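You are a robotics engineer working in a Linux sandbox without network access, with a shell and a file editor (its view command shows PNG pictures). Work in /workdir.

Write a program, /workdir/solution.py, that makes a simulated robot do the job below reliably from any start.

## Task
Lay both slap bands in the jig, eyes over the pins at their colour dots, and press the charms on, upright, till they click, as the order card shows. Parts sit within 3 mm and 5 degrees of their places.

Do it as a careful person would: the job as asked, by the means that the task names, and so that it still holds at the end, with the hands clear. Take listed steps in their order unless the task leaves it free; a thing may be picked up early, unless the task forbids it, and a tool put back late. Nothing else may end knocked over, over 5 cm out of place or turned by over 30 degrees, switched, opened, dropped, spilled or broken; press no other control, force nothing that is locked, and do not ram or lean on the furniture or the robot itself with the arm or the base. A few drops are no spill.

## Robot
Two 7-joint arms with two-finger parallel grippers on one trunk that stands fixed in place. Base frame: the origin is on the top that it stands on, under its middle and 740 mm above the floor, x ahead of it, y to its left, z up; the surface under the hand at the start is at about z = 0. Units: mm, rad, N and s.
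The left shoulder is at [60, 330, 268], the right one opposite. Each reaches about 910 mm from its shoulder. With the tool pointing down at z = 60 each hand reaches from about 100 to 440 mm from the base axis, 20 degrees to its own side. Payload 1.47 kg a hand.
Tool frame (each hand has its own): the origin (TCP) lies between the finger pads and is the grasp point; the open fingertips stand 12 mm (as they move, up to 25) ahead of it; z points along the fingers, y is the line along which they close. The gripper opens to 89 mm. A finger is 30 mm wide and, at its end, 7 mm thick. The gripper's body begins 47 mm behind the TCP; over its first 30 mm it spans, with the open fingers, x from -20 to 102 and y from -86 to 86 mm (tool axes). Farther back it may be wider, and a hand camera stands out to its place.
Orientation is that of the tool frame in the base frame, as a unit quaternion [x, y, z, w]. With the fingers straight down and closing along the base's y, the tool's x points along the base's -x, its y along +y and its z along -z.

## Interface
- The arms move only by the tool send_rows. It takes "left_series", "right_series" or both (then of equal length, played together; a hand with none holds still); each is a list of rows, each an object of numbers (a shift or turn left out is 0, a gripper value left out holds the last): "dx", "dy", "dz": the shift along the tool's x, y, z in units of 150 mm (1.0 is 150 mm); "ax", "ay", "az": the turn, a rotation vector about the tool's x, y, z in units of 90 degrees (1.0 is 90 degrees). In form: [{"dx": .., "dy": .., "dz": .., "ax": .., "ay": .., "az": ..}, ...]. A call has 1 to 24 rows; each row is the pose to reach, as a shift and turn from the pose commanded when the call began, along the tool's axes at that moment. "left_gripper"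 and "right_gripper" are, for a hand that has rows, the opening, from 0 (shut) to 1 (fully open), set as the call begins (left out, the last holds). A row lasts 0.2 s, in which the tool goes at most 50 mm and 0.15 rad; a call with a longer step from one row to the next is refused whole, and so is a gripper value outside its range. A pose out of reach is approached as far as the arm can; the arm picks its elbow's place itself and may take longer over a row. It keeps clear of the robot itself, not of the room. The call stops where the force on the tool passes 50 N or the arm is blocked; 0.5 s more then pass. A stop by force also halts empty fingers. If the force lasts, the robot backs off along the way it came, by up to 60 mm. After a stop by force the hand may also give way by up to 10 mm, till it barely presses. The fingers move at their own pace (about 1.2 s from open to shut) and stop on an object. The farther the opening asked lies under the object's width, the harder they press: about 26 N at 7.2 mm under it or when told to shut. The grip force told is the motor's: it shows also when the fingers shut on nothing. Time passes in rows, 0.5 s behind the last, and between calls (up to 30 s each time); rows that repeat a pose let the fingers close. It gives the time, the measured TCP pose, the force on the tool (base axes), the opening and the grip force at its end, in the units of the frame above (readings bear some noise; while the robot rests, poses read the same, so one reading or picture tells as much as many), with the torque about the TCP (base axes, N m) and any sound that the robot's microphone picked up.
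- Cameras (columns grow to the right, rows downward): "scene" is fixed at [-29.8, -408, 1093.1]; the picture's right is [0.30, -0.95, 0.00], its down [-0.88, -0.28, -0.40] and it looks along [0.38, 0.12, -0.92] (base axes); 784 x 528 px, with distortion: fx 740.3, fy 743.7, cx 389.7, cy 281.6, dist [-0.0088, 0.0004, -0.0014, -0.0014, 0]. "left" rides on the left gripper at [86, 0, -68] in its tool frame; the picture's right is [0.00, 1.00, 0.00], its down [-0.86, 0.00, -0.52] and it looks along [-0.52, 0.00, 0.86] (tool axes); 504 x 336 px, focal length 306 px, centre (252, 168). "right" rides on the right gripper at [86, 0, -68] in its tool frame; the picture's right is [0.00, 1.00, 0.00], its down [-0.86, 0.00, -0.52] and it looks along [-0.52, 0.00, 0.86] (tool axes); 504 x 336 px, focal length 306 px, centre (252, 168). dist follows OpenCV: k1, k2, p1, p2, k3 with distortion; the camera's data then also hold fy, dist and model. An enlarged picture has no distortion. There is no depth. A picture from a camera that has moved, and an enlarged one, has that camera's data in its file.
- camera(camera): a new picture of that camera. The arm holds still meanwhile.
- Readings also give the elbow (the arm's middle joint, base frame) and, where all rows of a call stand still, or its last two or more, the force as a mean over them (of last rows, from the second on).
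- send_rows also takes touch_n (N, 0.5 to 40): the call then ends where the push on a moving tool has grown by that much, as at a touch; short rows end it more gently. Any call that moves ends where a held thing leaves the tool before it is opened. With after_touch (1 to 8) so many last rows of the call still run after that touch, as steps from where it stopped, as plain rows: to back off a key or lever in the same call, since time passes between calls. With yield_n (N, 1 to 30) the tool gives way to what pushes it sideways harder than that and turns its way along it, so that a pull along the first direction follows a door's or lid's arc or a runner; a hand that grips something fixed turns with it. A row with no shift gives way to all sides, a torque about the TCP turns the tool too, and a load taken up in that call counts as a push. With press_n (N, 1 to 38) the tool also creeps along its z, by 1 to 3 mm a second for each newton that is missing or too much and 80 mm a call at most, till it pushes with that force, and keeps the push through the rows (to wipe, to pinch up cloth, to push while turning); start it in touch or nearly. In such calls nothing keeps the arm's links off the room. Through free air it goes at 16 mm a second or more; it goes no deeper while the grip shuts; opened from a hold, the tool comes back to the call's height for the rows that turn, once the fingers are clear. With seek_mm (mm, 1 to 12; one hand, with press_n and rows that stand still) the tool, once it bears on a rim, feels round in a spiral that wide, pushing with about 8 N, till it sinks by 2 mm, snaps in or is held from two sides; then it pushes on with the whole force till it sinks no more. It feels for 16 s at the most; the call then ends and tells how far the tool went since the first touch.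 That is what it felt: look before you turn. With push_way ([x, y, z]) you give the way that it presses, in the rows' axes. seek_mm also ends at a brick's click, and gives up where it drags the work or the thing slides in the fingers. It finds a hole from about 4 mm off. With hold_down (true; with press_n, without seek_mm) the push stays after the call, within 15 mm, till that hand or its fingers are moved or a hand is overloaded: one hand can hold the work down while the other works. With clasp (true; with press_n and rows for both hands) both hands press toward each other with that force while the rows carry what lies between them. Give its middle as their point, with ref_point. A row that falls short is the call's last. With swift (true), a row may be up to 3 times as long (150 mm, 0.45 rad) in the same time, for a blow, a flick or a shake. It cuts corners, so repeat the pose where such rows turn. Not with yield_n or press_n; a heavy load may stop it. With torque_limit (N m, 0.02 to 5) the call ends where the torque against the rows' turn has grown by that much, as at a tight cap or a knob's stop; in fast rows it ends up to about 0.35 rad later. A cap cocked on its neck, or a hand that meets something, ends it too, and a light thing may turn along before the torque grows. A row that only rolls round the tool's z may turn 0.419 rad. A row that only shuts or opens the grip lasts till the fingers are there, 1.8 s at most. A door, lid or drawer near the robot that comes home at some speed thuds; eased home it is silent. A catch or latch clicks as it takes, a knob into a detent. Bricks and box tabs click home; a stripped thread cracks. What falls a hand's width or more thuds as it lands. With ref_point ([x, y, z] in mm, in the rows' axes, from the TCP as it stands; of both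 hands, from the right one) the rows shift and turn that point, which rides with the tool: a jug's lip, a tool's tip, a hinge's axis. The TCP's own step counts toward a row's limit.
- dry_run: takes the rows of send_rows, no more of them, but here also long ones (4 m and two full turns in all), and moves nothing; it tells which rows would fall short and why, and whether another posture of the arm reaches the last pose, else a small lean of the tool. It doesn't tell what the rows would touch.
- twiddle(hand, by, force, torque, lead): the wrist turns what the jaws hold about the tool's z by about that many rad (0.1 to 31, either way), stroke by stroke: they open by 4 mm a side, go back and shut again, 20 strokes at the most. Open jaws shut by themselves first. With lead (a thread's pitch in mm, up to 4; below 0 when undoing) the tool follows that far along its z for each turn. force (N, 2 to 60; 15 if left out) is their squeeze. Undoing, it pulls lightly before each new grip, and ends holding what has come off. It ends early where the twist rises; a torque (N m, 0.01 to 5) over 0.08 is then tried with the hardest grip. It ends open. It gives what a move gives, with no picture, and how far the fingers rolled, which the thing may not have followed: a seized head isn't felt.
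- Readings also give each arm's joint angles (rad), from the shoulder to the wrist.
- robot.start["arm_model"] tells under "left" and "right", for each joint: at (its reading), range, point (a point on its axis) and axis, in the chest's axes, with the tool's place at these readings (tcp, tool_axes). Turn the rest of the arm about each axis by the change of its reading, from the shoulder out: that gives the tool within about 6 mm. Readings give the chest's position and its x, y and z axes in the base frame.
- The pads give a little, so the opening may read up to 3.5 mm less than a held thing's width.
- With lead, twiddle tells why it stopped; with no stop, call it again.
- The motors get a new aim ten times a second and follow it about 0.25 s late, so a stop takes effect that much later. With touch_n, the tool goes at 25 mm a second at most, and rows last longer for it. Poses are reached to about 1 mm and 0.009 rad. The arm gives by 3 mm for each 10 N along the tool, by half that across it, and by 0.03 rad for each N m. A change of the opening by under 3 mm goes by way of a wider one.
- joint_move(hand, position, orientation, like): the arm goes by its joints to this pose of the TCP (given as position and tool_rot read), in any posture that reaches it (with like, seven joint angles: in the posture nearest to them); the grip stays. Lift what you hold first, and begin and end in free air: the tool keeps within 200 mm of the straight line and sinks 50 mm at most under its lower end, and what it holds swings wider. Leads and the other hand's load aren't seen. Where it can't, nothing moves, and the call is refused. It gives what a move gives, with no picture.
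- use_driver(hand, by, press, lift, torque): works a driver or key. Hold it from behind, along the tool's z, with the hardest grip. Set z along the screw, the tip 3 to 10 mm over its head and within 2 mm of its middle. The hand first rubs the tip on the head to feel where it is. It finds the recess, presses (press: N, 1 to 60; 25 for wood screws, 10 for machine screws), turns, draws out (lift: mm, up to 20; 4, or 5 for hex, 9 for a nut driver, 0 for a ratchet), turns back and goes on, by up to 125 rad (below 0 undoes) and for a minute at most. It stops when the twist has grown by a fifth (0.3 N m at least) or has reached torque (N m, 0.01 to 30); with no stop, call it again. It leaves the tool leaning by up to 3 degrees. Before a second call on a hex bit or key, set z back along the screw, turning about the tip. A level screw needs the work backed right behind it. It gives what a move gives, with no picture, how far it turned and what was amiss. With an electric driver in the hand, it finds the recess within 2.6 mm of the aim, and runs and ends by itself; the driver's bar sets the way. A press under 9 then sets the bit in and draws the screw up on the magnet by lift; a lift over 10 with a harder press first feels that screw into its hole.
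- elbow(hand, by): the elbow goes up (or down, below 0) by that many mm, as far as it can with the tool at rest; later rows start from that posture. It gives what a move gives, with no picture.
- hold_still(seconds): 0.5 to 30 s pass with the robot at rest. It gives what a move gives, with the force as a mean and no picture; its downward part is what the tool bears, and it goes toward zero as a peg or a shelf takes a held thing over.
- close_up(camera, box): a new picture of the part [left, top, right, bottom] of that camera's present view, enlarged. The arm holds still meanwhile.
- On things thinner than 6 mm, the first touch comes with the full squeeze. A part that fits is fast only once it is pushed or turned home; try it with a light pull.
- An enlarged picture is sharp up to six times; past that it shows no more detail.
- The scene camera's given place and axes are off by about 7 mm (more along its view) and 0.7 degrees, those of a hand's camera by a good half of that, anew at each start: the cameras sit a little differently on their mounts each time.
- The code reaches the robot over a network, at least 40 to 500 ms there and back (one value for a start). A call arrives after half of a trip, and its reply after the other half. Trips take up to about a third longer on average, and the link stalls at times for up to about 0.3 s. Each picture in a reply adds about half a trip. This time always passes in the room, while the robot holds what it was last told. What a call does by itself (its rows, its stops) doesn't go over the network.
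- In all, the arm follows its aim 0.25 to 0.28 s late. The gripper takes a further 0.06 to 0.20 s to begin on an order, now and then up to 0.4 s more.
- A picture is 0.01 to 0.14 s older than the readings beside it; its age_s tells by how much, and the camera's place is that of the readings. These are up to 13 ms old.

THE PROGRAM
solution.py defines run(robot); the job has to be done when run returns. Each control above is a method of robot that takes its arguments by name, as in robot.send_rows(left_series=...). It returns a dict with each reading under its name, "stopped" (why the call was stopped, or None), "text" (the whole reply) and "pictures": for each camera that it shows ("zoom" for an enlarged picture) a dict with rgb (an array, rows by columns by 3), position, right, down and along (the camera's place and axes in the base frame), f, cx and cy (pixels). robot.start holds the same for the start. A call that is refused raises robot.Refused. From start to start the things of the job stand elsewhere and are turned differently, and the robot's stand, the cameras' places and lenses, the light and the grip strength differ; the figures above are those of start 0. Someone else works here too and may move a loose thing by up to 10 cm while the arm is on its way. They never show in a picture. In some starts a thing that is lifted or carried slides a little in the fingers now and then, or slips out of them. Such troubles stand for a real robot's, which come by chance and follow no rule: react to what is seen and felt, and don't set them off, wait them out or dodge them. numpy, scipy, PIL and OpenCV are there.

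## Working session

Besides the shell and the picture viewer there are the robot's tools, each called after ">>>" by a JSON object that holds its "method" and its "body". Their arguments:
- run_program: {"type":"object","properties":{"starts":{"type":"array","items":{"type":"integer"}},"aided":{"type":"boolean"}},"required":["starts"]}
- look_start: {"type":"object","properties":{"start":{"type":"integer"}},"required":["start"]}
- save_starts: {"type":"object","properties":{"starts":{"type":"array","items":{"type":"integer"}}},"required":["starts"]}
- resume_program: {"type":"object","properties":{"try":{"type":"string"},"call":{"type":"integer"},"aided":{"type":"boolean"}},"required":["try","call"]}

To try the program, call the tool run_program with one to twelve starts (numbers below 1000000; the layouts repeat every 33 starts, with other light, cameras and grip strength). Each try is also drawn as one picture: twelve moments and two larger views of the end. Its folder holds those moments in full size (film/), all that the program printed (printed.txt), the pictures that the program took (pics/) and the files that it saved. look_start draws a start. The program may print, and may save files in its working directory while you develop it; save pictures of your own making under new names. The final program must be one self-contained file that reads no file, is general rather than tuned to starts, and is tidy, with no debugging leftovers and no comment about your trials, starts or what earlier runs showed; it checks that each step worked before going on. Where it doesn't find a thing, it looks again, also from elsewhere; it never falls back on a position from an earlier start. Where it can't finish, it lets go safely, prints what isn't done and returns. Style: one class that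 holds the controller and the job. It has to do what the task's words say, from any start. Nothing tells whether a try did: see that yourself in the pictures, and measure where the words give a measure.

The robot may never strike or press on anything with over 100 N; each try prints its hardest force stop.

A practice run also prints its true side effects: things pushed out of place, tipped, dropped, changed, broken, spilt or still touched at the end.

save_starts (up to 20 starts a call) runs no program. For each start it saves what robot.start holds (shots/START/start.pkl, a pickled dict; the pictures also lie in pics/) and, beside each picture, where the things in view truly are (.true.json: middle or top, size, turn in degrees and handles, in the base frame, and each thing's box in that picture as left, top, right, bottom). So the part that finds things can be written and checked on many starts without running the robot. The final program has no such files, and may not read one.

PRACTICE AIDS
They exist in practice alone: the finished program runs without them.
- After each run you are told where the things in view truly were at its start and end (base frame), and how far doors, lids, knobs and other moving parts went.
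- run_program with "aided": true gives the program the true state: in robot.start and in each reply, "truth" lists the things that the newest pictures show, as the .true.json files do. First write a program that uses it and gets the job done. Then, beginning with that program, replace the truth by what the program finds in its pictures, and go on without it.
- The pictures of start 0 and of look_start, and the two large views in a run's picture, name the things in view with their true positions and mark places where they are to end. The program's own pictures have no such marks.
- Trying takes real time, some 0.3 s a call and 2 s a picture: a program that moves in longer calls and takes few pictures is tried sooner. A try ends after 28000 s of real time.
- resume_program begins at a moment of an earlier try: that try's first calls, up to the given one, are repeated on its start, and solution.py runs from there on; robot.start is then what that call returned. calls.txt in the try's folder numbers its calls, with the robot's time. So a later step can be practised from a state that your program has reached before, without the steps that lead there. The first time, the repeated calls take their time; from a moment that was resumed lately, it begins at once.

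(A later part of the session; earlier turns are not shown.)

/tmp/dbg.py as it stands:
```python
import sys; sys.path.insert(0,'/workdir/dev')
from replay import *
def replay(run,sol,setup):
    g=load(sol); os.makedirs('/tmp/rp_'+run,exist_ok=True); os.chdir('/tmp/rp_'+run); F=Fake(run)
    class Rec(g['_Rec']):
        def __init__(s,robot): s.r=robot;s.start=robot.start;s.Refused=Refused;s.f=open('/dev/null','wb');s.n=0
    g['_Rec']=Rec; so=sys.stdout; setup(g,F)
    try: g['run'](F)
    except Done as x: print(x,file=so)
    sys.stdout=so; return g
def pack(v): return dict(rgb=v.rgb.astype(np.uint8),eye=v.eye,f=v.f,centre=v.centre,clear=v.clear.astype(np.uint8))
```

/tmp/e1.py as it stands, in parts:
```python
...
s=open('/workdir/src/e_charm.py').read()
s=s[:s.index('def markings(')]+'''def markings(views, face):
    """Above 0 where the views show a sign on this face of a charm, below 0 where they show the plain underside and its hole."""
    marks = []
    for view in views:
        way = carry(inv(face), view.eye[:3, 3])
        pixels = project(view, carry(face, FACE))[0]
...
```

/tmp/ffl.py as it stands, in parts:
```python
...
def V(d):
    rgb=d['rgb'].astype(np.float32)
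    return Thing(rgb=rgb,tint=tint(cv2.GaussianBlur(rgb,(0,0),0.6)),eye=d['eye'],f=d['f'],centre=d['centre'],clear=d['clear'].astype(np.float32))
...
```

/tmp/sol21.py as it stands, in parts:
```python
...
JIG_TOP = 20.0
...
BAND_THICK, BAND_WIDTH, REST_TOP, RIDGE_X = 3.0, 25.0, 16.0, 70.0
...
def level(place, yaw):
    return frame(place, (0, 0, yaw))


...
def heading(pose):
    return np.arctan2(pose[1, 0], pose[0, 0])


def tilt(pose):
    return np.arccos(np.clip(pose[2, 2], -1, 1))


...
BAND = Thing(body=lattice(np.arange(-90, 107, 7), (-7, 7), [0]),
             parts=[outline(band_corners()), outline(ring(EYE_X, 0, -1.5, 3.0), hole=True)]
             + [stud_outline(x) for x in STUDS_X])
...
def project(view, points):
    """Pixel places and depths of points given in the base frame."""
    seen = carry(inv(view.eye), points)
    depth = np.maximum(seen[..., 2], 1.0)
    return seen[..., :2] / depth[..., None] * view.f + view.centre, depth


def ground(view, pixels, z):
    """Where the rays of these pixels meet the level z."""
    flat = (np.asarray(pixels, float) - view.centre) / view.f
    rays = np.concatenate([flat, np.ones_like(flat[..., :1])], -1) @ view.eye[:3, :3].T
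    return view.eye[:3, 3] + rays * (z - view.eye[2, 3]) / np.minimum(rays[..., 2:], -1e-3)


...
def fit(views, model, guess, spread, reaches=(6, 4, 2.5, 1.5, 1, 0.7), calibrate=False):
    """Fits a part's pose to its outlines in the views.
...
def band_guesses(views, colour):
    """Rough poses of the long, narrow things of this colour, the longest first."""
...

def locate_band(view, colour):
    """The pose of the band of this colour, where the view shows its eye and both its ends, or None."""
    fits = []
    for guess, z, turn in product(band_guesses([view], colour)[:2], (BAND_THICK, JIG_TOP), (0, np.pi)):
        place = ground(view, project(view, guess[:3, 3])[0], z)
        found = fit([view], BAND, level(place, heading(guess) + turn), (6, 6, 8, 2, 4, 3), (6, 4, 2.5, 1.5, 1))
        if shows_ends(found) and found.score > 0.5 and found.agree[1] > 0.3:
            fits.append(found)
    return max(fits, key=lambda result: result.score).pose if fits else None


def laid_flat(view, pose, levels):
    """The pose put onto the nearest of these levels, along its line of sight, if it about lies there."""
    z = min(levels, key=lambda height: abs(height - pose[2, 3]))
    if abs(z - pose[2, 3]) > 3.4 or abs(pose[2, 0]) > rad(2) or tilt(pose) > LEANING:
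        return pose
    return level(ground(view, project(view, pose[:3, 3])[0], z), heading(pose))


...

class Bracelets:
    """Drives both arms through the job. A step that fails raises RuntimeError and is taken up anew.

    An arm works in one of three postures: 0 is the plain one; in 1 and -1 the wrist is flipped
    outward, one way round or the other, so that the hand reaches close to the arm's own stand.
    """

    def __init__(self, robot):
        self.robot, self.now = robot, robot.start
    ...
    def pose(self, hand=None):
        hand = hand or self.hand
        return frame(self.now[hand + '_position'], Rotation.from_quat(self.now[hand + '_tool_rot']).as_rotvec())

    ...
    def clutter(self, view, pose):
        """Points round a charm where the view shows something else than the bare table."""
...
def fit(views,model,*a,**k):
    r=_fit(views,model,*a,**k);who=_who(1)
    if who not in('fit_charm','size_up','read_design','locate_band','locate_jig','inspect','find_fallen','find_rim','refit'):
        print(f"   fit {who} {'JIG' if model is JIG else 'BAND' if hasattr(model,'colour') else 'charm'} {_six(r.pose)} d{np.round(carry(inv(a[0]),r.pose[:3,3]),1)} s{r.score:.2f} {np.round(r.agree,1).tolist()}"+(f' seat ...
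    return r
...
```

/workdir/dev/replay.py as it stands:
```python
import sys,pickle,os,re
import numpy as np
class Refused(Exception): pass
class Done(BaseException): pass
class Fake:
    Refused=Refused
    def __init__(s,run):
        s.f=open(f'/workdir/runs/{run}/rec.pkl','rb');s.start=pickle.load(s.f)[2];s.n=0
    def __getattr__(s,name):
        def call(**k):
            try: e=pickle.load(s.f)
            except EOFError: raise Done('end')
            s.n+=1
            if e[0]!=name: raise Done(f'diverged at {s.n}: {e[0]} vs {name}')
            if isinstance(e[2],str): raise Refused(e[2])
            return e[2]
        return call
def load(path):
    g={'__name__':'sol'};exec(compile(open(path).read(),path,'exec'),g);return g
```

```bash
cd /workdir; sed -n 92,128p runs/021_start22/log.txt | cut -c1-190; grep -n "fit lay_band" runs/021_start26/log.txt runs/016_start1/log.txt | cut -c1-190; sed -n 70,86p runs/021_start8/log.txt | cut -c1-190
```

```text
#95 t131.7 use/park L20 [192.9, 596.3, 264.4] F[-0.8, 0.1, -0.2] w88.8  
#96 t133.3 use/park L5 [108.3, 720.5, 298.9] F[0.4, 0.6, 0.0] w88.8  
#98 t138.0 find_band/look_down_on R19 [135.3, -514.9, 249.0] F[-0.1, -0.1, -0.7] w88.7 {'gripper': 1.0} 
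#99 pic find_band/look_down_on right [0, 0, 504, 336]
   find_band 123.5 -504.2 10.1 y74.22 t7.9 cpu0.8
#101 t140.5 travel/take_posture R6 [299.2, -496.3, 217.8] F[0.4, -0.1, -0.2] w88.7  
#102 t145.9 JOINT hover/travel/take_posture right like[-0.0, -0.3, -0.5, 2.4, 3.0, -0.9, -2.2] got[0.0, -0.1, -0.6, 2.2, 3.1, -1.1, -2.3] 
#104 t147.9 hover/travel R6 [125.0, -503.4, 120.4] F[-0.1, -0.3, -0.3] w36.3 {'gripper': 0.4} 
#105 pic _run_code/lay_band right [0, 0, 504, 336]
   fit lay_band BAND 122.3 -503.0 17.0 y75.41 t4.6 d[-0.1  1.4  6.9] s0.48 [1.0, 0.0, 0.8, 0.8, 1.0, 0.2, 0.0, 0.1, 0.0]
Setback: the band is no longer where it was seen
#107 t150.5 look_down_on/take_posture R6 [296.4, -491.6, 218.1] F[1.1, 0.1, -0.1] w36.3  
#108 t156.8 JOINT find_band/look_down_on/take_posture right like[-0.6, -0.3, -0.0, 2.4, 0.0, 0.9, 2.5] got[-0.8, -0.6, 0.1, 2.6, 0.1, 1.2, 2.4] 
#110 t158.7 find_band/look_down_on R6 [138.1, -507.6, 247.8] F[-0.1, 1.0, -0.1] w88.6 {'gripper': 1.0} 
#111 pic find_band/look_down_on right [0, 0, 504, 336]
   find_band 119.6 -514.3 18.7 y-104.60 t0.3 cpu0.7
#113 t161.4 travel/take_posture R6 [299.2, -496.4, 219.5] F[0.0, 0.0, -0.2] w88.7  
#114 t167.7 JOINT hover/travel/take_posture right like[-0.0, -0.3, -0.5, 2.4, 3.0, -0.9, -2.3] got[0.1, -0.1, -0.7, 2.2, 3.1, -1.1, -2.5] 
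#116 t169.6 hover/travel R6 [117.4, -514.1, 118.8] F[1.0, 0.3, 0.4] w35.9 {'gripper': 0.4} 
#117 pic _run_code/lay_band right [0, 0, 504, 336]
   fit lay_band BAND 119.3 -514.5 20.0 y-104.62 t0.2 d[ 0.2 -0.3  1.3] s0.93 [1.0, 0.6, 1.0, 1.0, 1.0, 1.0, 0.9, 0.9, 0.0]
#118 t171.3 lay_band/take R4 [121.2, -512.9, 54.7] F[-0.3, -0.5, 0.2] w35.9 {'gripper': 0.4} 
#119 t172.4 take/settle R2 [120.2, -514.0, 53.8] F[-0.1, -0.3, -0.3] w35.9  
#120 t174.3 lay_band/take R6 [119.5, -514.3, 39.7] F[0.3, -0.5, 0.1] w35.9 {'touch_n': 5.0} 
#121 t176.3 take/grip R1 [119.5, -514.4, 39.7] F[0.2, -0.1, -0.3] w25.0 {'gripper': 0.19} 
#123 t180.5 seat_band/travel R15 [324.8, -188.3, 113.9] F[-0.2, 0.4, -0.6] w25.0  
#124 pic lay_band/seat_band right [0, 0, 504, 336]
   fit seat_band BAND 325.0 -188.5 94.3 y-7.97 t0.5 d[ 0.8 -0.1  1. ] s0.98 [1.0, 0.0, 0.0, 1.0, 0.9, 1.0, 1.0, 0.9, 0.0]
   fit seat_band BAND 325.0 -188.5 94.3 y-7.97 t0.5 d[ 6.7 -0.1  1. ] s0.98 [1.0, 0.0, 0.0, 1.0, 0.9, 1.0, 1.0, 0.9, 0.0]
   fit seat_band BAND 325.1 -188.5 94.3 y-7.96 t0.5 d[-5.2 -0.1  1. ] s0.98 [1.0, 0.0, 0.0, 1.0, 0.9, 1.0, 1.0, 0.9, 0.0]
   fit seat_band BAND 312.4 -186.6 92.8 y-8.00 t0.5 d[ 0.   0.  -0.4] s0.15 [1.0, 0.0, 0.0, 0.0, 0.0, 0.0, 0.0, 0.0, 0.0]
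   fit seat_band BAND 325.2 -188.4 91.8 y-8.00 t1.2 d[-11.1   0.   -1.4] s0.68 [1.0, 0.0, 0.0, 0.8, 0.6, 0.2, 0.4, 1.0, 0.0]
   fit follow_jig JIG 276.2 -180.9 20.3 y-7.86 t0.1 d[0.8 0.3 0.3] s0.79 [0.5, 0.0, 0.0, 0.9, 0.0, 0.0, 1.0]
#126 t182.7 seat_band/travel R5 [270.4, -217.5, 58.3] F[0.1, 0.9, -0.6] w25.0  
#127 t183.8 seat_band/settle R2 [269.8, -216.5, 56.1] F[0.4, 0.5, -0.4] w25.0  
#128 t184.9 seat_band/settle R2 [270.9, -216.2, 56.0] F[0.6, 0.3, -0.9] w25.0  
#129 t187.3 lay_band/seat_band R9 [271.1, -216.6, 45.4] F[0.2, 0.6, 0.7] w25.0 {'touch_n': 3.0} ["stopped in row 9 (right hand): the force on the tool changed by as much as was asked; the co
runs/021_start26/log.txt:73:   fit lay_band BAND 155.7 525.9 19.2 y-79.18 t0.2 d[ 0.3 -0.1  1.1] s0.92 [1.0, 0.0, 0.7, 0.7, 1.0, 1.0, 1.0, 1.0, 1.0]
runs/021_start26/log.txt:109:   fit lay_band BAND 137.6 -18.1 20.5 y-80.62 t0.4 d[-0.3  0.3  1.6] s0.99 [1.0, 0.0, 1.0, 0.9, 1.0, 1.0, 1.0, 1.0, 1.0]
runs/021_start26/log.txt:838:   fit lay_band BAND 304.4 294.2 24.7 y16.81 t0.3 d[0.  0.  0.9] s0.53 [1.0, 0.0, 0.0, 0.0, 0.0, 0.0, 0.0, 0.0, 0.0]
runs/016_start1/log.txt:64:   fit lay_band BAND 213.6 153.0 20.1 y-69.24 t2.8 d[ 0.1 -0.7  0.5] s0.86 [1.0, 0.7, 1.0, 1.0, 1.0, 1.0, 0.7, 0.6, 0.0]
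runs/016_start1/log.txt:101:   fit lay_band BAND 181.5 -407.5 19.6 y-82.35 t0.1 d[ 0.8 -0.1  1.7] s0.95 [1.0, 0.8, 1.0, 1.0, 1.0, 1.0, 0.9, 0.8, 1.0]
runs/016_start1/log.txt:496:   fit lay_band BAND 262.2 -167.6 22.9 y-169.40 t3.4 d[-1.1 -0.   0.3] s0.55 [1.0, 0.0, 1.0, 0.2, 0.0, 0.7, 0.2, 0.0, 0.0]
runs/016_start1/log.txt:508:   fit lay_band BAND 261.9 -164.2 22.9 y-166.98 t0.7 d[-0.3 -0.   0.1] s0.62 [1.0, 0.0, 1.0, 0.2, 0.0, 0.8, 0.2, 0.0, 0.0]
runs/016_start1/log.txt:520:   fit lay_band BAND 261.9 -163.3 23.4 y-166.62 t0.7 d[-1.   0.2  0.5] s0.66 [1.0, 0.0, 1.0, 0.3, 0.0, 0.9, 0.2, 0.0, 0.0]
#83 t120.8 use/park R20 [239.3, -577.3, 278.8] F[0.6, -0.7, 0.3] w89.1  
#84 t122.7 use/park R6 [114.0, -723.0, 293.2] F[-0.1, 0.6, 0.2] w89.1  
#86 t127.1 find_band/look_down_on L19 [188.5, 461.7, 247.9] F[-0.6, 0.0, -0.4] w88.7 {'gripper': 1.0} 
#87 pic find_band/look_down_on left [0, 0, 504, 336]
   find_band 172.9 459.2 20.3 y-82.94 t1.7 cpu0.7
#89 t129.0 travel/take_posture L4 [298.9, 496.5, 222.3] F[0.0, -0.5, -0.7] w88.7  
#90 t136.0 JOINT hover/travel/take_posture left like[-0.0, -0.3, -0.5, 2.4, 3.0, -0.9, -2.1] got[0.1, -0.1, -0.7, 2.2, 3.1, -1.1, -2.2] 
#92 t137.7 hover/travel L5 [172.7, 458.0, 120.8] F[0.6, 0.6, 0.2] w36.2 {'gripper': 0.4} 
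#93 pic _run_code/lay_band left [0, 0, 504, 336]
   fit lay_band BAND 173.0 460.3 21.2 y-82.98 t0.3 d[-1.   0.2  1. ] s1.00 [1.0, 0.0, 1.0, 1.0, 1.0, 1.0, 1.0, 1.0, 1.0]
#94 t139.2 lay_band/take L4 [172.5, 461.8, 58.9] F[0.6, -0.3, 0.3] w36.2 {'gripper': 0.4} 
#95 t141.1 lay_band/take L6 [174.3, 461.7, 43.5] F[-0.1, 0.0, 0.4] w36.2 {'touch_n': 5.0} 
#96 t142.5 take/grip L1 [174.7, 462.1, 44.1] F[0.2, -0.2, 3.1] w17.4 {'gripper': 0.19} 
#97 t143.7 take/grip L1 [173.8, 462.1, 43.4] F[-0.5, 0.0, 0.3] w36.2 {'gripper': 0.4} 
Setback: the thing is not in the fingers
#98 t144.9 recover/rise L3 [174.5, 462.3, 99.6] F[1.7, -0.8, 1.2] w36.2  
#100 t146.9 look_down_on/take_posture L5 [297.3, 496.4, 220.1] F[-1.0, -0.3, -0.5] w36.2  
```

```bash
cd /tmp; cat ffl.py; cat > col3.py <<'E'
from dbg import *
run=sys.argv[1];out=[]
def setup(g,F):
    old=g['locate_band']
    def locate_band(view,colour):
        r=old(view,colour); out.append(dict(n=F.n,view=pack(view),colour=colour,pose=r)); return r
    g['locate_band']=locate_band
    B=g['Bracelets']
    def nc(self,*a): raise Done('charms')
    B.next_charm=nc
replay(run,'/tmp/sol21.py',setup)
pickle.dump(out,open(f'/tmp/lb_{run}.pkl','wb')); print(run,len(out))
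E
for s in 22 8 12 15; do python3 col3.py 021_start$s & python3 col3.py 021_start$((s==22?20:s==8?25:s==12?26:29)); wait; done
```

```text
import sys; sys.path.insert(0,'/workdir/dev')
from lib import *
def V(d):
    rgb=d['rgb'].astype(np.float32)
    return Thing(rgb=rgb,tint=tint(cv2.GaussianBlur(rgb,(0,0),0.6)),eye=d['eye'],f=d['f'],centre=d['centre'],clear=d['clear'].astype(np.float32))
D=[]
for s in (41,52,46):
    for e in pickle.load(open(f'/tmp/ff_018_start{s}.pkl','rb')): e['s']=s; D.append(e)
def thumb(e,k=0,size=74):
    v=V(e['views'][k]); p,d=project(v,e['place']); r=22*v.f/d
    M=np.array([[2*r/size,0,p[0]-r],[0,2*r/size,p[1]-r]])
    return cv2.warpAffine(v.rgb[...,::-1].astype(np.uint8),M,(size,size),flags=cv2.WARP_INVERSE_MAP|cv2.INTER_AREA)
charms
021_start20 2
charms
021_start22 3
charms
021_start25 2
charms
021_start8 9
charms
021_start12 2
charms
021_start26 2
charms
021_start29 2
charms
021_start15 2
```

```bash
cd /tmp; cat > l3.py <<'E'
from ffl import *
import glob
for f in sorted(glob.glob('/tmp/lb_021*.pkl')):
  for e in pickle.load(open(f,'rb'))[:3]:
    v=V(e['view']);print(f[-12:],e['n'])
    for guess, z, turn in product(band_guesses([v], e['colour'])[:2], (BAND_THICK, JIG_TOP), (0, np.pi)):
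        place = ground(v, project(v, guess[:3, 3])[0], z)
        r = fit([v], BAND, level(place, heading(guess) + turn), (6, 6, 8, 2, 4, 3), (6, 4, 2.5, 1.5, 1))
        if '22' in f or r.score>.45: print('    ',z,np.round(r.pose[:3,3],1),round(np.degrees(heading(r.pose))),round(np.degrees(tilt(r.pose)),1),round(r.score,2),np.round(r.agree[:2],2),round(r.agree[2:].mean(),2),[int((r.matched[:,0]*s>111).sum()) for s in (1,-1)])
E
python3 l3.py
```

```text
_start12.pkl 88
     3.0 [179.9  29.6  18.6] -108 1.1 0.89 [1.   0.75] 0.89 [9, 11]
     20.0 [179.9  29.6  18.7] -108 1.1 0.9 [1.   0.67] 0.92 [9, 11]
_start12.pkl 118
     3.0 [ 141.1 -526.1   18.9] -116 2.4 0.98 [0.97 1.  ] 0.98 [10, 11]
     20.0 [ 141.2 -526.1   19. ] -116 2.4 0.98 [0.97 1.  ] 0.98 [10, 11]
_start15.pkl 84
     3.0 [212.4 501.4  19.5] -95 0.3 0.9 [1.   0.67] 0.92 [10, 10]
     20.0 [212.4 501.4  19.7] -95 0.4 0.93 [1.   0.67] 0.95 [10, 10]
_start15.pkl 117
     3.0 [171.  -37.7  10.8] 68 8.5 0.61 [0.9  0.67] 0.56 [4, 2]
     3.0 [167.9 -48.1  19. ] -113 2.6 0.93 [1.   0.42] 0.99 [9, 11]
     20.0 [167.9 -48.1  19.1] -113 2.6 0.94 [1.   0.42] 1.0 [9, 11]
_start20.pkl 71
     3.0 [133.6 149.1  20.6] -91 2.9 0.96 [1.   0.67] 1.0 [10, 11]
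     20.0 [133.7 149.1  20.7] -91 2.9 0.96 [1.   0.67] 1.0 [10, 11]
_start20.pkl 101
     3.0 [ 175.3 -425.1   10. ] 94 7.5 0.6 [0.95 0.83] 0.51 [9, 3]
     3.0 [ 174.8 -436.    18.9] -85 0.7 0.89 [1.   0.42] 0.94 [9, 10]
     20.0 [ 174.8 -436.    19. ] -85 0.5 0.91 [1.   0.42] 0.96 [9, 10]
_start22.pkl 70
     3.0 [167.6  71.4  19.3] 101 0.1 0.11 [0.99 0.  ] 0.0 [9, 11]
     3.0 [167.6  70.8  18.9] -79 3.1 0.95 [0.99 1.  ] 0.94 [9, 11]
     20.0 [167.7  71.4  19.6] 101 0.1 0.11 [0.99 0.  ] 0.0 [9, 11]
     20.0 [167.6  70.8  19. ] -79 3.2 0.95 [0.99 1.  ] 0.94 [9, 11]
_start22.pkl 99
     3.0 [ 123.5 -504.2   10.1] 74 7.9 0.62 [0.95 1.  ] 0.52 [9, 4]
     3.0 [ 119.5 -514.5   18.4] -105 0.4 0.83 [1.   0.17] 0.9 [10, 11]
     20.0 [ 119.7 -513.6   18.6] 75 0.1 0.11 [1. 0.] 0.0 [10, 10]
     20.0 [ 119.5 -514.5   18.5] -105 0.4 0.83 [1.   0.17] 0.9 [10, 11]
_start22.pkl 111
     3.0 [ 123.6 -504.2    9.4] 74 8.2 0.65 [0.93 0.92] 0.57 [6, 3]
     3.0 [ 119.6 -514.3   18.7] -105 0.3 0.87 [0.99 0.33] 0.93 [9, 11]
     20.0 [ 119.4 -515.    19.2] 76 2.0 0.11 [0.99 0.  ] 0.0 [10, 11]
     20.0 [ 119.6 -514.4   18.8] -105 0.4 0.85 [0.99 0.25] 0.92 [9, 11]
_start25.pkl 70
     3.0 [191.1 162.5  20.3] -109 3.0 0.98 [1.   0.83] 1.0 [11, 12]
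     20.0 [191.1 162.5  20.3] -109 3.0 0.97 [1.   0.75] 1.0 [11, 12]
_start25.pkl 114
     3.0 [ 166.6 -445.9   10.9] 79 7.5 0.61 [0.93 0.83] 0.54 [8, 3]
     3.0 [ 163.5 -456.5   19.1] -100 0.5 0.92 [1.   0.58] 0.95 [10, 11]
     20.0 [ 163.5 -456.5   19.2] -100 0.5 0.94 [1.   0.58] 0.98 [10, 11]
_start26.pkl 82
     3.0 [155.8 526.2  17.9] -79 0.6 0.94 [1.   0.83] 0.95 [9, 11]
     20.0 [155.8 526.2  18.1] -79 0.5 0.97 [1.   0.92] 0.98 [9, 11]
_start26.pkl 112
     3.0 [134.5  -7.5  12.7] 101 8.7 0.58 [0.91 0.42] 0.56 [5, 2]
     3.0 [137.3 -18.4  18.9] -81 3.3 0.93 [0.99 0.42] 1.0 [10, 12]
     20.0 [137.3 -18.4  19. ] -81 3.3 0.92 [0.99 0.33] 0.99 [10, 12]
_start29.pkl 70
     3.0 [137.1  66.9  11.3] 77 8.6 0.67 [0.91 0.92] 0.6 [3, 2]
     3.0 [135.4  55.7  18.9] -105 0.9 0.97 [1.   0.75] 1.0 [9, 11]
     20.0 [135.5  55.7  19. ] -105 0.9 0.97 [1.   0.75] 1.0 [9, 11]
_start29.pkl 98
     3.0 [ 147.4 -536.2   18.2] -90 0.9 0.9 [1.   0.42] 0.95 [9, 10]
     20.0 [ 147.4 -536.2   18.3] -90 0.9 0.91 [1.  0.5] 0.95 [9, 10]
1_start8.pkl 87
     3.0 [172.9 459.2  20.3] -83 1.7 0.95 [1.   0.58] 1.0 [9, 10]
     20.0 [172.9 459.2  20.4] -83 1.8 0.95 [1.   0.58] 1.0 [9, 10]
1_start8.pkl 104
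     3.0 [175.2 459.7  20.2] -83 1.9 0.95 [1.   0.58] 1.0 [9, 11]
     20.0 [175.2 459.7  20.3] -83 1.9 0.96 [1.   0.67] 1.0 [9, 10]
1_start8.pkl 123
     3.0 [175.  459.7  19.9] -83 1.9 0.96 [1.   0.67] 1.0 [9, 11]
     20.0 [175.  459.7  20. ] -83 1.9 0.96 [1.   0.67] 1.0 [9, 11]
```

```bash
cd /workdir; cat > /tmp/q2.py <<'E'
import glob,re,numpy as np
for d in sorted(glob.glob('/workdir/runs/017_start*')+glob.glob('/workdir/runs/021_start*')):
    L=open(d+'/log.txt').read().split('\n');out=[];flat=[]
    for i,l in enumerate(L):
        m=re.match(r'   charm (\d) \S+ \S+ (\S+) y\S+ t(\S+) s(\S+) rim(\S+) k(\S+)',l)
        if m and 'measure_charm' in L[i-1]:
            z,t,rim,k=float(m[2]),float(m[3]),float(m[5]),float(m[6])
            if t>11: out.append(f'd{m[1]} t{t:.0f} low{z-9.6*np.cos(np.radians(t))-10*np.sin(np.radians(t)):.1f} r{rim} k{k:.2f}')
            else: flat.append(z)
    print(d.split('/')[-1],' | '.join(out)); print('      flat',np.sort(np.round(flat,1)).tolist())
E
python3 /tmp/q2.py; python3 - <<'E'
import json,glob
fs=sorted(glob.glob('/workdir/shots/8/**/*.true.json',recursive=True));print(fs)
d=json.load(open([f for f in fs if 'scene' in f][0]));print(str(d)[:1500])
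E
```

```text
017_start33 d2 t48 low-2.7 r0.97 k0.93 | d4 t38 low0.1 r0.99 k1.18
      flat [8.4, 8.7, 9.0, 9.3, 9.4, 9.7, 9.9, 10.2, 10.9, 11.3, 16.6, 16.7, 16.7, 16.9, 17.0, 17.0, 17.1, 17.1, 17.1, 17.1, 17.1, 17.1, 17.2, 17.2, 17.2, 17.5, 18.4]
017_start41 d4 t44 low-2.8 r0.91 k1.17
      flat [9.2, 9.4, 9.4, 9.8, 9.8, 10.5, 10.9, 11.0, 11.2, 11.7, 16.2, 16.4, 17.2, 17.9, 18.4]
017_start42 d5 t27 low2.6 r0.94 k1.04
      flat [6.4, 6.7, 6.9, 7.1, 7.5, 7.7, 8.8, 9.9, 10.5, 10.5, 11.5, 15.9, 16.2, 17.6, 17.8, 17.8, 18.1, 18.8]
017_start46 d2 t40 low1.3 r1.0 k1.00 | d5 t45 low-0.1 r0.96 k1.05 | d0 t17 low17.7 r0.24 k0.91 | d0 t21 low21.2 r0.26 k0.87 | d0 t23 low20.4 r0.28 k0.88 | d0 t44 low-1.5 r0.97 k1.02
      flat [8.0, 8.2, 8.4, 8.5, 8.6, 8.8, 8.9, 9.1, 10.4, 10.9, 10.9, 11.1, 12.1, 15.0, 15.1, 15.5, 15.7, 16.4, 16.6, 18.7]
017_start47 
      flat [8.5, 8.8, 9.3, 9.4, 10.2, 10.3, 10.8, 11.2, 11.6, 15.8, 16.8, 16.8, 16.8, 17.1, 17.8, 17.8, 17.9, 18.2, 19.8]
017_start52 
      flat [8.7, 9.7, 9.8, 10.2, 10.2, 10.3, 10.6, 10.9, 16.1, 16.8, 16.9, 17.3, 17.5, 17.9, 17.9, 17.9]
017_start54 d5 t35 low-0.4 r1.0 k1.05 | d5 t22 low3.0 r0.99 k1.03
      flat [8.7, 9.4, 9.9, 10.0, 10.2, 10.2, 10.6, 16.6, 16.8, 16.8, 16.9, 17.7]
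017_start67 
      flat [7.3, 8.8, 9.4, 9.6, 9.8, 10.7, 11.0, 11.1, 16.0, 16.3, 16.7, 16.7, 17.0, 17.5, 17.6, 17.7, 17.7, 18.0]
021_start12 d7 t28 low1.6 r1.0 k1.04 | d4 t20 low2.6 r0.83 k1.04
      flat [9.4, 9.5, 9.6, 9.8, 10.3, 10.5, 11.4, 16.5, 16.6, 17.2, 17.3, 17.6, 18.2, 18.5]
021_start15 d7 t22 low2.4 r0.84 k1.05
      flat [9.3, 9.5, 9.7, 9.8, 10.2, 10.4, 10.6, 10.8, 11.6, 16.4, 16.8, 17.3, 18.1, 18.3, 18.8, 18.8]
021_start20 
      flat [9.4, 9.7, 10.5, 10.7, 10.7, 11.1, 11.1, 17.0, 17.5, 17.5, 17.7, 18.2, 18.6, 18.8]
021_start22 
      flat [9.1, 9.1, 9.4, 9.8, 10.2, 10.7, 11.1, 11.2, 11.5, 16.9, 17.0, 17.1, 18.3, 18.5, 18.7]
021_start25 d4 t19 low2.2 r0.87 k1.06 | d8 t33 low-2.2 r1.0 k1.07
      flat [8.6, 9.2, 9.7, 9.9, 9.9, 10.5, 10.6, 10.6, 11.1, 11.8, 17.3, 17.8, 18.1, 18.6, 18.6, 19.2]
021_start26 d7 t20 low1.6 r0.87 k1.05 | d0 t26 low2.6 r0.99 k1.01
      flat [8.9, 9.1, 10.0, 10.0, 10.4, 10.6, 10.6, 10.6, 16.5, 16.6, 16.8, 17.3, 17.5, 17.5, 18.0, 18.1, 19.1]
021_start29 
      flat [8.0, 8.3, 8.4, 8.6, 8.8, 10.2, 10.4, 15.7, 16.0, 16.7, 17.4, 17.5, 18.0, 18.2, 18.3]
021_start8 d4 t30 low-8.8 r0.97 k1.12
      flat [7.8, 7.9, 8.8, 8.8, 9.9, 10.2, 10.4, 11.0, 11.9, 16.6, 16.7, 16.9, 17.0, 17.1, 17.3, 19.8]
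['/workdir/shots/8/pics/000_left.true.json', '/workdir/shots/8/pics/000_right.true.json', '/workdir/shots/8/pics/000_scene.true.json']
{'time_s': 0.0, 'things': [{'name': 'band jig', 'centre': [303.0, 226.0, 14.0], 'size': [280.0, 150.0, 28.0], 'yaw': -179.0, 'tilt': 0, 'foot_top_z': [0.0, 28.0], 'box': [329, 276, 480, 344]}, {'name': 'slap band', 'centre': [172.0, 459.0, 18.0], 'size': [230.0, 25.0, 3.0], 'yaw': -83.0, 'tilt': 0, 'foot_top_z': [16.0, 19.0], 'box': [453, 353, 474, 453]}, {'name': 'slap band', 'centre': [141.0, -15.0, 18.0], 'size': [230.0, 25.0, 3.0], 'yaw': -72.0, 'tilt': 0, 'foot_top_z': [16.0, 19.0], 'box': [497, 263, 516, 277]}, {'name': 'heart charm', 'centre': [544.0, -184.0, 5.0], 'size': [20.0, 20.0, 10.0], 'yaw': 9.0, 'tilt': 0, 'foot_top_z': [0.0, 10.0], 'box': [329, 192, 338, 199]}, {'name': 'letter m charm', 'centre': [366.0, 674.0, 12.0], 'size': [20.0, 20.0, 10.0], 'yaw': -180.0, 'tilt': 0, 'foot_top_z': [7.0, 17.0], 'box': [316, 481, 329, 495]}, {'name': 'letter a charm', 'centre': [522.0, -11.0, 5.0], 'size': [20.0, 20.0, 10.0], 'yaw': 38.0, 'tilt': 0, 'foot_top_z': [0.0, 10.0], 'box': [322, 231, 331, 239]}, {'name': 'letter m charm', 'centre': [435.0, 577.0, 5.0], 'size': [20.0, 20.0, 10.0], 'yaw': 98.0, 'tilt': 0, 'foot_top_z': [0.0, 10.0], 'box': [289, 430, 302, 443]}, {'name': 'letter a charm', 'centre': [355.0, -151.0, 12.0], 'size': [20.0, 20.0, 10.0], 'yaw': -151.0, 'tilt': 0, 'foot_top_z': [7.0, 17.0], 'box': [404, 204, 412, 211]}, {'name': 'letter n charm', 'centre': [441.0, 376.0, 5.0], 'size': [20.0, 20.0, 10.0], 'yaw': -50.0, 'tilt': 0, 'foot_top_z': [0.0, 10.0], 
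```

```bash
cd /workdir; python3 - <<'E'
import json,glob
for s in (0,8,9,12,13,15,21,25,26):
    for f in glob.glob(f'/workdir/shots/{s}/pics/000_scene.true.json'):
        for t in json.load(open(f))['things']:
            if 'charm' in t['name'] and t['tilt']>3: print(s,t['name'],t['centre'],t['tilt'],t['foot_top_z'])
E
sed -n 352,400p runs/021_start8/log.txt | cut -c1-200
```

```text
0 letter a charm [291.0, -609.0, 10.0] 47 [-2.0, 22.0]
8 star charm [291.0, 526.0, 10.0] 44 [-2.0, 21.0]
9 letter b charm [447.0, -600.0, 9.0] 31 [-3.0, 20.0]
12 star charm [370.0, 54.0, 9.0] 29 [-1.0, 19.0]
12 letter v charm [386.0, 137.0, 9.0] 29 [-1.0, 19.0]
13 heart charm [406.0, -197.0, 10.0] 43 [-2.0, 22.0]
13 letter a charm [282.0, -104.0, 10.0] 39 [-3.0, 22.0]
13 letter b charm [296.0, -204.0, 10.0] 45 [-1.0, 21.0]
15 letter v charm [289.0, 569.0, 9.0] 33 [-3.0, 21.0]
25 star charm [287.0, 116.0, 8.0] 25 [-2.0, 19.0]
25 letter o charm [290.0, -400.0, 9.0] 34 [-3.0, 21.0]
26 heart charm [429.0, -170.0, 9.0] 31 [-2.0, 20.0]
26 letter v charm [295.0, 625.0, 9.0] 34 [-1.0, 19.0]
   charm 4 328.1 478.5 16.9 y-80.81 t0.0 s0.997 rim0.87 k1.068 [ 0.01 -0.03]
   plan_charm d4 left p1 cost2.4 slot13 327.1 484.4 35.4 y99.19 t0.0 > 217.3 261.4 51.4 y0.26 t0.0 cpu0.0
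#345 t462.9 travel/take_posture L4 [295.8, 496.1, 220.2] F[-0.2, -0.4, 0.4] w32.0  
#346 t469.0 JOINT hover/travel/take_posture left like[-0.0, -0.3, -0.5, 2.4, 3.0, -0.9, -1.7] got[0.2, -0.1, -0.7, 2.2, 3.0, -1.1, -1.8] 
#348 t470.8 hover/travel L4 [325.4, 484.7, 100.3] F[0.0, 0.0, 0.1] w32.0 {'gripper': 0.36} 
#349 pic bring_charm/measure_charm left [176, 113, 344, 225]
   charm 4 328.1 477.1 16.6 y63.12 t0.0 s0.997 rim0.88 k1.077 [0.03 0.04]
   plan_charm d4 left p1 cost2.4 slot13 327.1 483.3 35.4 y99.12 t0.0 > 217.3 261.4 51.4 y0.26 t0.0 cpu0.0
#350 t472.5 bring_charm/take L3 [329.4, 483.3, 50.2] F[0.0, 0.3, 0.2] w32.0 {'gripper': 0.36} 
#351 t473.5 take/settle L2 [328.8, 483.0, 49.3] F[-1.0, 0.2, 0.6] w32.0  
#352 t475.3 bring_charm/take L6 [327.0, 482.3, 34.8] F[0.1, 0.9, 0.6] w32.0 {'touch_n': 5.0} 
#353 t476.5 take/grip L1 [327.0, 482.3, 34.8] F[-1.2, 0.3, 0.3] w12.1 {'gripper': 0.13} 
#354 t477.7 take/grip L1 [327.0, 482.4, 34.8] F[-0.3, 0.8, -0.2] w32.3 {'gripper': 0.36} 
Setback: the thing is not in the fingers
#355 t478.9 recover/rise L3 [328.1, 481.5, 98.4] F[0.3, -0.7, 1.0] w32.3  
#357 t480.4 look_down_on/take_posture L4 [297.0, 496.9, 220.1] F[-0.2, 1.2, -0.5] w32.3  
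#358 t484.3 JOINT search/look_down_on/take_posture left like[-0.6, -0.3, -0.0, 2.4, 0.0, 0.9, 1.3] got[-0.6, -0.6, 0.0, 2.6, 0.0, 1.1, 1.3] 
#360 t486.2 search/look_down_on L6 [328.6, 464.3, 258.8] F[0.0, -0.4, 0.1] w88.6 {'gripper': 1.0} 
#361 pic search/look_down_on left [0, 0, 504, 336]
#362 pic search/scan left [261, 83, 352, 143]
#363 pic search/scan left [225, 11, 322, 75]
   charm 4 345.0 565.1 13.8 y-81.30 t10.0 s0.997 rim0.87 k1.061 [-0.29 -0.  ]
#364 pic search/scan left [69, 46, 162, 109]
   plan_charm d4 left p0 cost0.0 RELAY 291.2 525.7 33.9 y179.77 t0.0 > 271.3 114.8 35.5 y-45.54 t0.0 cpu0.1
#366 t495.2 hover/travel L14 [292.0, 525.8, 99.6] F[-1.0, -0.8, 0.2] w32.5 {'gripper': 0.36} 
#367 pic bring_charm/measure_charm left [173, 94, 341, 206]
   charm 4 294.0 526.9 4.5 y-118.74 t29.8 s0.996 rim0.97 k1.125 [ 1.17 -0.3 ]
   plan_charm d4 left p0 cost0.0 RELAY 296.2 525.9 33.9 y154.73 t0.0 > 271.5 114.5 43.0 y-45.54 t0.0 cpu0.1
#368 t500.1 bring_charm/take L5 [295.4, 526.1, 48.7] F[-0.5, -0.5, 1.0] w32.5 {'gripper': 0.36} 
#369 t501.9 bring_charm/take L6 [297.3, 525.1, 33.3] F[-0.5, 0.5, 0.2] w32.5 {'touch_n': 5.0} 
#370 t503.8 take/grip L1 [297.4, 525.1, 33.2] F[-0.5, 0.5, -0.4] w20.4 {'gripper': 0.13} 
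#372 t508.6 set_down/travel L20 [342.6, 236.1, 83.0] F[0.0, 0.3, 0.1] w20.4  
#373 t511.4 set_down/travel L11 [269.0, 115.7, 65.7] F[-0.2, -0.7, 0.4] w20.4  
#374 t513.8 bring_charm/set_down L9 [272.7, 113.4, 41.2] F[0.2, -0.8, 0.9] w20.4 {'touch_n': 3.0} 
#375 t515.0 let_go/grip L1 [272.9, 113.3, 41.8] F[0.3, 0.0, -0.2] w31.7 {'gripper': 0.36} 
#376 t516.4 set_down/let_go L4 [272.5, 113.8, 62.6] F[0.1, -0.3, 0.0] w31.7  
   plan_charm d4 left p1 cost2.4 slot13 281.3 111.3 28.4 y4.92 t0.0 > 217.3 261.4 51.4 y0.26 t0.0 cpu0.0
#378 t519.8 travel/take_posture L13 [294.8, 496.9, 217.4] F[-0.1, 0.3, 0.4] w31.7  
#379 t524.8 JOINT hover/travel/take_posture left like[-0.0, -0.3, -0.5, 2.4, 3.0, -0.9, -2.0] got[0.2, -0.1, -0.7, 2.2, 3.1, -1.1, -2.2] 
#381 t527.7 hover/travel L11 [280.0, 112.2, 101.9] F[0.5, 0.4, -1.1] w31.7 {'gripper': 0.36} 
#382 pic bring_charm/measure_charm left [175, 102, 343, 214]
   charm 4 270.1 121.1 8.8 y38.65 t0.0 s0.997 rim0.90 k1.050 [-0.14  0.21]
   plan_charm d4 left p1 cost2.4 slot13 276.7 121.4 28.4 y2.65 t0.0 > 217.3 261.4 51.4 y0.26 t0.0 cpu0.0
#383 t529.8 bring_charm/take L4 [279.1, 120.0, 41.4] F[-0.1, -0.2, -0.5] w31.7 {'gripper': 0.36} 
#384 t530.8 take/settle L2 [278.0, 121.3, 42.7] F[0.2, -0.5, -0.2] w31.7  
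#385 t532.3 bring_charm/take L6 [277.6, 121.2, 36.9] F[-0.2, 0.5, 0.8] w31.7 {'touch_n': 5.0} ["stopped in row 4 (left hand): the force on the tool changed by as much as was asked; the commanded pose 
Setback: the fingers came down on something
#386 t533.5 recover/rise L3 [277.9, 120.6, 99.1] F[0.5, 1.7, -0.6] w31.7  
#388 t536.5 look_down_on/take_posture L11 [296.9, 496.8, 219.3] F[-0.7, 1.0, 0.3] w31.7  
```

```bash
cd /workdir; python3 - <<'E'
import pickle
f=open('runs/021_start8/rec.pkl','rb');L=[]
try:
    while 1: L.append(pickle.load(f))
except EOFError: pass
for n in (384,385,532,533):
    print(n,L[n][0],{k:(v if 'series' not in k else [round(r['dz']*150,1) for r in v]) for k,v in L[n][1].items()});print(L[n][2]['text'][:1100]);print()
E
sed -n 578,590p runs/021_start8/log.txt | cut -c1-200;sed -n 400,420p runs/021_start8/log.txt | cut -c1-200
```

```text
384 send_rows {'left_series': [-0.5, -0.7]}
time: 530.8
left_position: [278.0, 121.3, 42.7]
left_tool_rot: [1.0, 0.023, 0.001, 0.0]
left_wrist_force: [0.2, -0.5, -0.2]
left_moment: [-0.02, 0.0, 0.0]
left_width: 31.7
left_gripper_force: 0.1
left_joint angles: [2.937, -0.538, -1.925, 2.389, 2.33, -0.724, -1.468]
left_elbow: [232.0, 316.4, 513.3]
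right_position: [110.4, -718.9, 299.7]
right_tool_rot: [0.866, -0.501, 0.001, 0.0]
right_wrist_force: [0.3, 0.3, 0.6]
right_moment: [-0.02, -0.02, -0.02]
right_width: 89.0
right_gripper_force: 0.1
right_joint angles: [-1.073, -0.312, -0.321, 2.136, -0.099, 1.304, -0.304]
right_elbow: [24.4, -298.7, 563.4]
left joints allow a turn about the tool's z of: [1.92, -4.712]
chest position: [-0.1, 0.1, 268.0]
chest axes: [[1.0, 0.0, 0.0], [0.0, 1.0, 0.0], [0.0, 0.0, 1.0]]

385 send_rows {'left_series': [2.8, 5.7, 8.5, 11.3, 13.1, 14.1], 'touch_n': 5.0}
time: 532.3
left_position: [277.6, 121.2, 36.9]
left_tool_rot: [1.0, 0.023, 0.0, 0.0]
left_wrist_force: [-0.2, 0.5, 0.8]
left_moment: [-0.01, -0.01, 0.01]
left_width: 31.7
left_gripper_force: 0.0
left_joint angles: [2.937, -0.571, -1.915, 2.4, 2.276, -0.733, -1.414]
left_elbow: [238.0, 318.8, 507.0]
right_position: [110.4, -718.9, 299.7]
right_tool_rot: [0.866, -0.501, 0.001, 0.0]
right_wrist_force: [-0.5, 0.7, -0.1]
right_moment: [0.01, 0.04, 0.0]
right_width: 89.0
right_gripper_force: 0.0
right_joint angles: [-1.073, -0.312, -0.321, 2.136, -0.099, 1.304, -0.304]
right_elbow: [24.4, -298.7, 563.4]
left joints allow a turn about the tool's z of: [1.92, -4.538]
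chest position: [-0.1, 0.1, 268.0]
chest axes: [[1.0, 0.0, 0.0], [0.0, 1.0, 0.0], [0.0, 0.0, 1.0]]
stopped in row 4 (left hand): the force on the tool changed by as much as was asked; the commanded pose now lies on the row's line, as far along as the tool got

532 send_rows {'left_series': [2.8, 5.6, 8.4, 11.2, 13.0, 14.0], 'touch_n': 5.0}
time: 745.6
left_position: [447.3, 486.1, 30.5]
left_tool_rot: [0.953, 0.303, -0.002, -0.001]
left_wrist_force: [0.1, -0.5, -0.2]
left_moment: [0.0, 0.01, -0.01]
left_width: 32.1
left_gripper_force: 0.0
left_joint angles: [-0.487, 0.213, 0.099, 2.438, -0.049, 0.496, 0.269]
left_elbow: [161.0, 379.0, 545.2]
right_position: [110.4, -718.9, 299.7]
right_tool_rot: [0.866, -0.501, 0.001, 0.0]
right_wrist_force: [-0.3, -0.6, -0.1]
right_moment: [0.0, 0.0, 0.0]
right_width: 89.0
right_gripper_force: 0.1
right_joint angles: [-1.07, -0.312, -0.325, 2.136, -0.101, 1.304, -0.304]
right_elbow: [26.0, -300.6, 559.7]
left joints allow a turn about the tool's z of: [4.014, -2.967]
chest position: [-0.1, 0.1, 268.0]
chest axes: [[1.0, 0.0, 0.0], [0.0, 1.0, 0.0], [0.0, 0.0, 1.0]]

533 send_rows {'left_series': [0.6, 1.0], 'touch_n': 5.0}
time: 746.6
left_position: [446.9, 485.2, 30.6]
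left_tool_rot: [0.954, 0.299, 0.002, -0.001]
left_wrist_force: [-0.2, -0.3, -0.2]
left_moment: [0.0, -0.02, -0.01]
left_width: 32.1
left_gripper_force: 0.1
left_joint angles: [-0.489, 0.209, 0.101, 2.449, -0.045, 0.482, 0.26]
left_elbow: [164.9, 378.8, 542.9]
right_position: [110.4, -718.9, 299.7]
right_tool_rot: [0.866, -0.501, 0.001, 0.0]
right_wrist_force: [0.2, 0.3, -0.7]
right_moment: [0.0, 0.02, 0.02]
right_width: 89.0
right_gripper_force: 0.1
right_joint angles: [-1.07, -0.312, -0.325, 2.136, -0.101, 1.304, -0.304]
right_elbow: [26.0, -300.6, 559.7]
left joints allow a turn about the tool's z of: [4.014, -2.967]
chest position: [-0.1, 0.1, 268.0]
chest axes: [[1.0, 0.0, 0.0], [0.0, 1.0, 0.0], [0.0, 0.0, 1.0]]

#526 t736.0 travel/take_posture L8 [296.0, 495.5, 220.7] F[-0.5, 0.0, 0.1] w32.1  
#527 t740.0 JOINT hover/travel/take_posture left like[-0.6, -0.3, -0.0, 2.4, 0.0, 0.9, 0.2] got[-0.6, -0.6, 0.0, 2.6, 0.0, 1.2, 0.2] 
#529 t741.9 hover/travel L6 [451.1, 482.7, 98.2] F[-0.9, 0.8, 0.2] w32.1 {'gripper': 0.36} 
#530 pic bring_charm/measure_charm left [167, 100, 335, 212]
   charm 6 448.6 485.0 10.4 y-144.91 t0.0 s0.993 rim0.99 k1.059 [0.12 0.01]
   plan_charm d6 left p0 cost0.0 slot9 448.4 484.9 28.4 y35.09 t0.0 > 323.0 260.9 51.4 y0.26 t0.0 cpu0.1
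#531 t743.8 bring_charm/take L3 [447.2, 485.1, 42.4] F[0.5, -0.3, -0.4] w32.1 {'gripper': 0.36} 
#532 t745.6 bring_charm/take L6 [447.3, 486.1, 30.5] F[0.1, -0.5, -0.2] w32.1 {'touch_n': 5.0} 
#533 t746.6 bring_charm/take L2 [446.9, 485.2, 30.6] F[-0.2, -0.3, -0.2] w32.1 {'touch_n': 5.0} 
Setback: the fingers came down on something
#534 t747.8 recover/rise L3 [446.9, 484.2, 99.0] F[0.2, 0.2, -0.6] w32.1  
#536 t749.5 search/look_down_on L5 [440.0, 478.6, 259.8] F[0.3, 0.9, 1.4] w88.6 {'gripper': 1.0} 
#537 pic search/look_down_on left [0, 0, 504, 336]
#388 t536.5 look_down_on/take_posture L11 [296.9, 496.8, 219.3] F[-0.7, 1.0, 0.3] w31.7  
#389 t540.9 JOINT search/look_down_on/take_posture left like[-0.6, -0.3, -0.0, 2.4, 0.0, 0.9, 1.0] got[-0.6, -0.6, 0.0, 2.6, 0.0, 1.2, 1.0] 
#391 t544.4 search/look_down_on L14 [259.4, 120.8, 258.1] F[-0.5, -0.6, 0.2] w88.6 {'gripper': 1.0} 
#392 pic search/look_down_on left [0, 0, 504, 336]
#393 pic search/scan left [267, 0, 365, 66]
#394 pic search/scan left [93, 174, 177, 230]
#395 pic search/scan left [79, 156, 164, 213]
#396 pic search/scan left [70, 107, 159, 166]
#397 pic search/scan left [74, 134, 161, 192]
#398 pic search/scan left [64, 80, 155, 141]
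#399 pic search/scan left [59, 50, 152, 113]
#400 pic search/scan left [76, 24, 172, 87]
#401 pic search/scan left [211, 95, 301, 155]
   charm 4 270.8 121.4 7.3 y38.88 t0.0 s0.995 rim0.80 k1.061 [0.04 0.01]
#402 pic search/scan left [264, 73, 356, 134]
   charm 8 306.9 33.7 17.6 y172.49 t0.0 s0.996 rim0.99 k1.053 [0.22 0.08]
#403 pic search/scan left [139, 168, 223, 224]
   plan_charm d4 left p1 cost2.4 slot13 272.9 127.4 28.4 y74.74 t0.0 > 217.3 261.4 51.4 y0.26 t0.0 cpu0.0
#405 t556.4 travel/take_posture L14 [296.9, 495.4, 220.1] F[0.4, 0.2, 0.2] w88.6  
#406 t561.1 JOINT hover/travel/take_posture left like[-0.0, -0.3, -0.5, 2.4, 3.0, -0.9, -0.8] got[0.1, -0.1, -0.7, 2.2, 3.1, -1.1, -1.0] 
#408 t564.0 hover/travel L11 [274.5, 127.6, 101.7] F[0.7, -0.3, 0.0] w32.5 {'gripper': 0.36} 
```

```bash
cd /tmp; cat > col4.py <<'E'
from dbg import *
run=sys.argv[1];out=[]
def setup(g,F):
    B=g['Bracelets'];old=g['laid_flat'];last={}
    def laid_flat(view,pose,levels):
        last['z']=pose[2,3];last['t']=np.degrees(g['tilt'](pose));return old(view,pose,levels)
    g['laid_flat']=laid_flat
    om=B.measure_charm
    def measure_charm(self,d,p):
        c=om(self,d,p)
        if c is not None and last['t']<11:
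            r=np.linalg.norm(c.clutter[:,:2]-c.pose[:2,3],axis=1)
            out.append((round(last['z'],1),int((r<20).sum())))
        return c
    B.measure_charm=measure_charm
    old2=B.check_band
    def check_band(self,lane):
        if self.reviewed: raise Done('review')
        return old2(self,lane)
    B.check_band=check_band
replay(run,'/tmp/sol21.py',setup)
print(run,[(float(a),b) for a,b in sorted(out)])
E
time (for s in 22 8 12 15; do python3 col4.py 021_start$s & python3 col4.py 021_start$((s==22?20:s==8?25:s==12?26:29)); wait; done)
```

```text
review
021_start20 [(9.4, 0), (9.7, 0), (10.5, 0), (10.7, 0), (10.7, 0), (11.1, 0), (11.1, 0), (17.0, 124), (17.5, 53), (17.5, 123), (17.7, 123), (18.2, 124), (18.6, 124), (18.8, 123)]
review
021_start22 [(9.1, 0), (9.1, 0), (9.4, 0), (9.8, 0), (10.2, 0), (10.7, 0), (11.1, 0), (11.2, 0), (11.5, 0), (16.9, 127), (17.0, 128), (17.1, 101), (18.3, 123), (18.5, 124), (18.7, 121)]
review
021_start25 [(8.6, 0), (9.2, 0), (9.7, 0), (9.9, 0), (9.9, 0), (10.5, 0), (10.6, 0), (10.6, 0), (11.1, 0), (11.8, 0), (17.3, 121), (17.8, 74), (18.1, 58), (18.6, 122), (18.6, 123), (19.2, 125)]
review
021_start8 [(7.8, 0), (7.9, 0), (8.8, 0), (8.8, 0), (9.9, 0), (10.2, 0), (10.4, 0), (11.0, 0), (11.9, 39), (16.6, 124), (16.7, 123), (16.9, 127), (17.0, 122), (17.1, 122), (17.3, 94), (19.8, 125)]
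review
021_start12 [(9.4, 0), (9.5, 0), (9.6, 0), (9.8, 0), (10.3, 0), (10.5, 0), (11.4, 0), (16.5, 103), (16.6, 123), (17.2, 125), (17.3, 73), (17.6, 121), (18.2, 124), (18.5, 127)]
review
021_start26 [(8.9, 0), (9.1, 0), (10.0, 0), (10.0, 0), (10.4, 0), (10.6, 0), (10.6, 0), (10.6, 0), (16.5, 124), (16.6, 74), (16.8, 132), (17.3, 39), (17.5, 59), (17.5, 121), (18.0, 123), (18.1, 109), (19.1, 120)]
review
021_start29 [(8.0, 0), (8.3, 0), (8.4, 0), (8.6, 0), (8.8, 0), (10.2, 0), (10.4, 0), (15.7, 124), (16.0, 127), (16.7, 121), (17.4, 99), (17.5, 111), (18.0, 128), (18.2, 55), (18.3, 111)]
review
021_start15 [(9.3, 0), (9.5, 13), (9.7, 0), (9.8, 0), (10.2, 0), (10.4, 0), (10.6, 0), (10.8, 0), (11.6, 19), (16.4, 124), (16.8, 122), (17.3, 125), (18.1, 122), (18.3, 48), (18.8, 121), (18.8, 122)]
real	6m42.765s
user	12m16.438s
sys	0m8.079s
```

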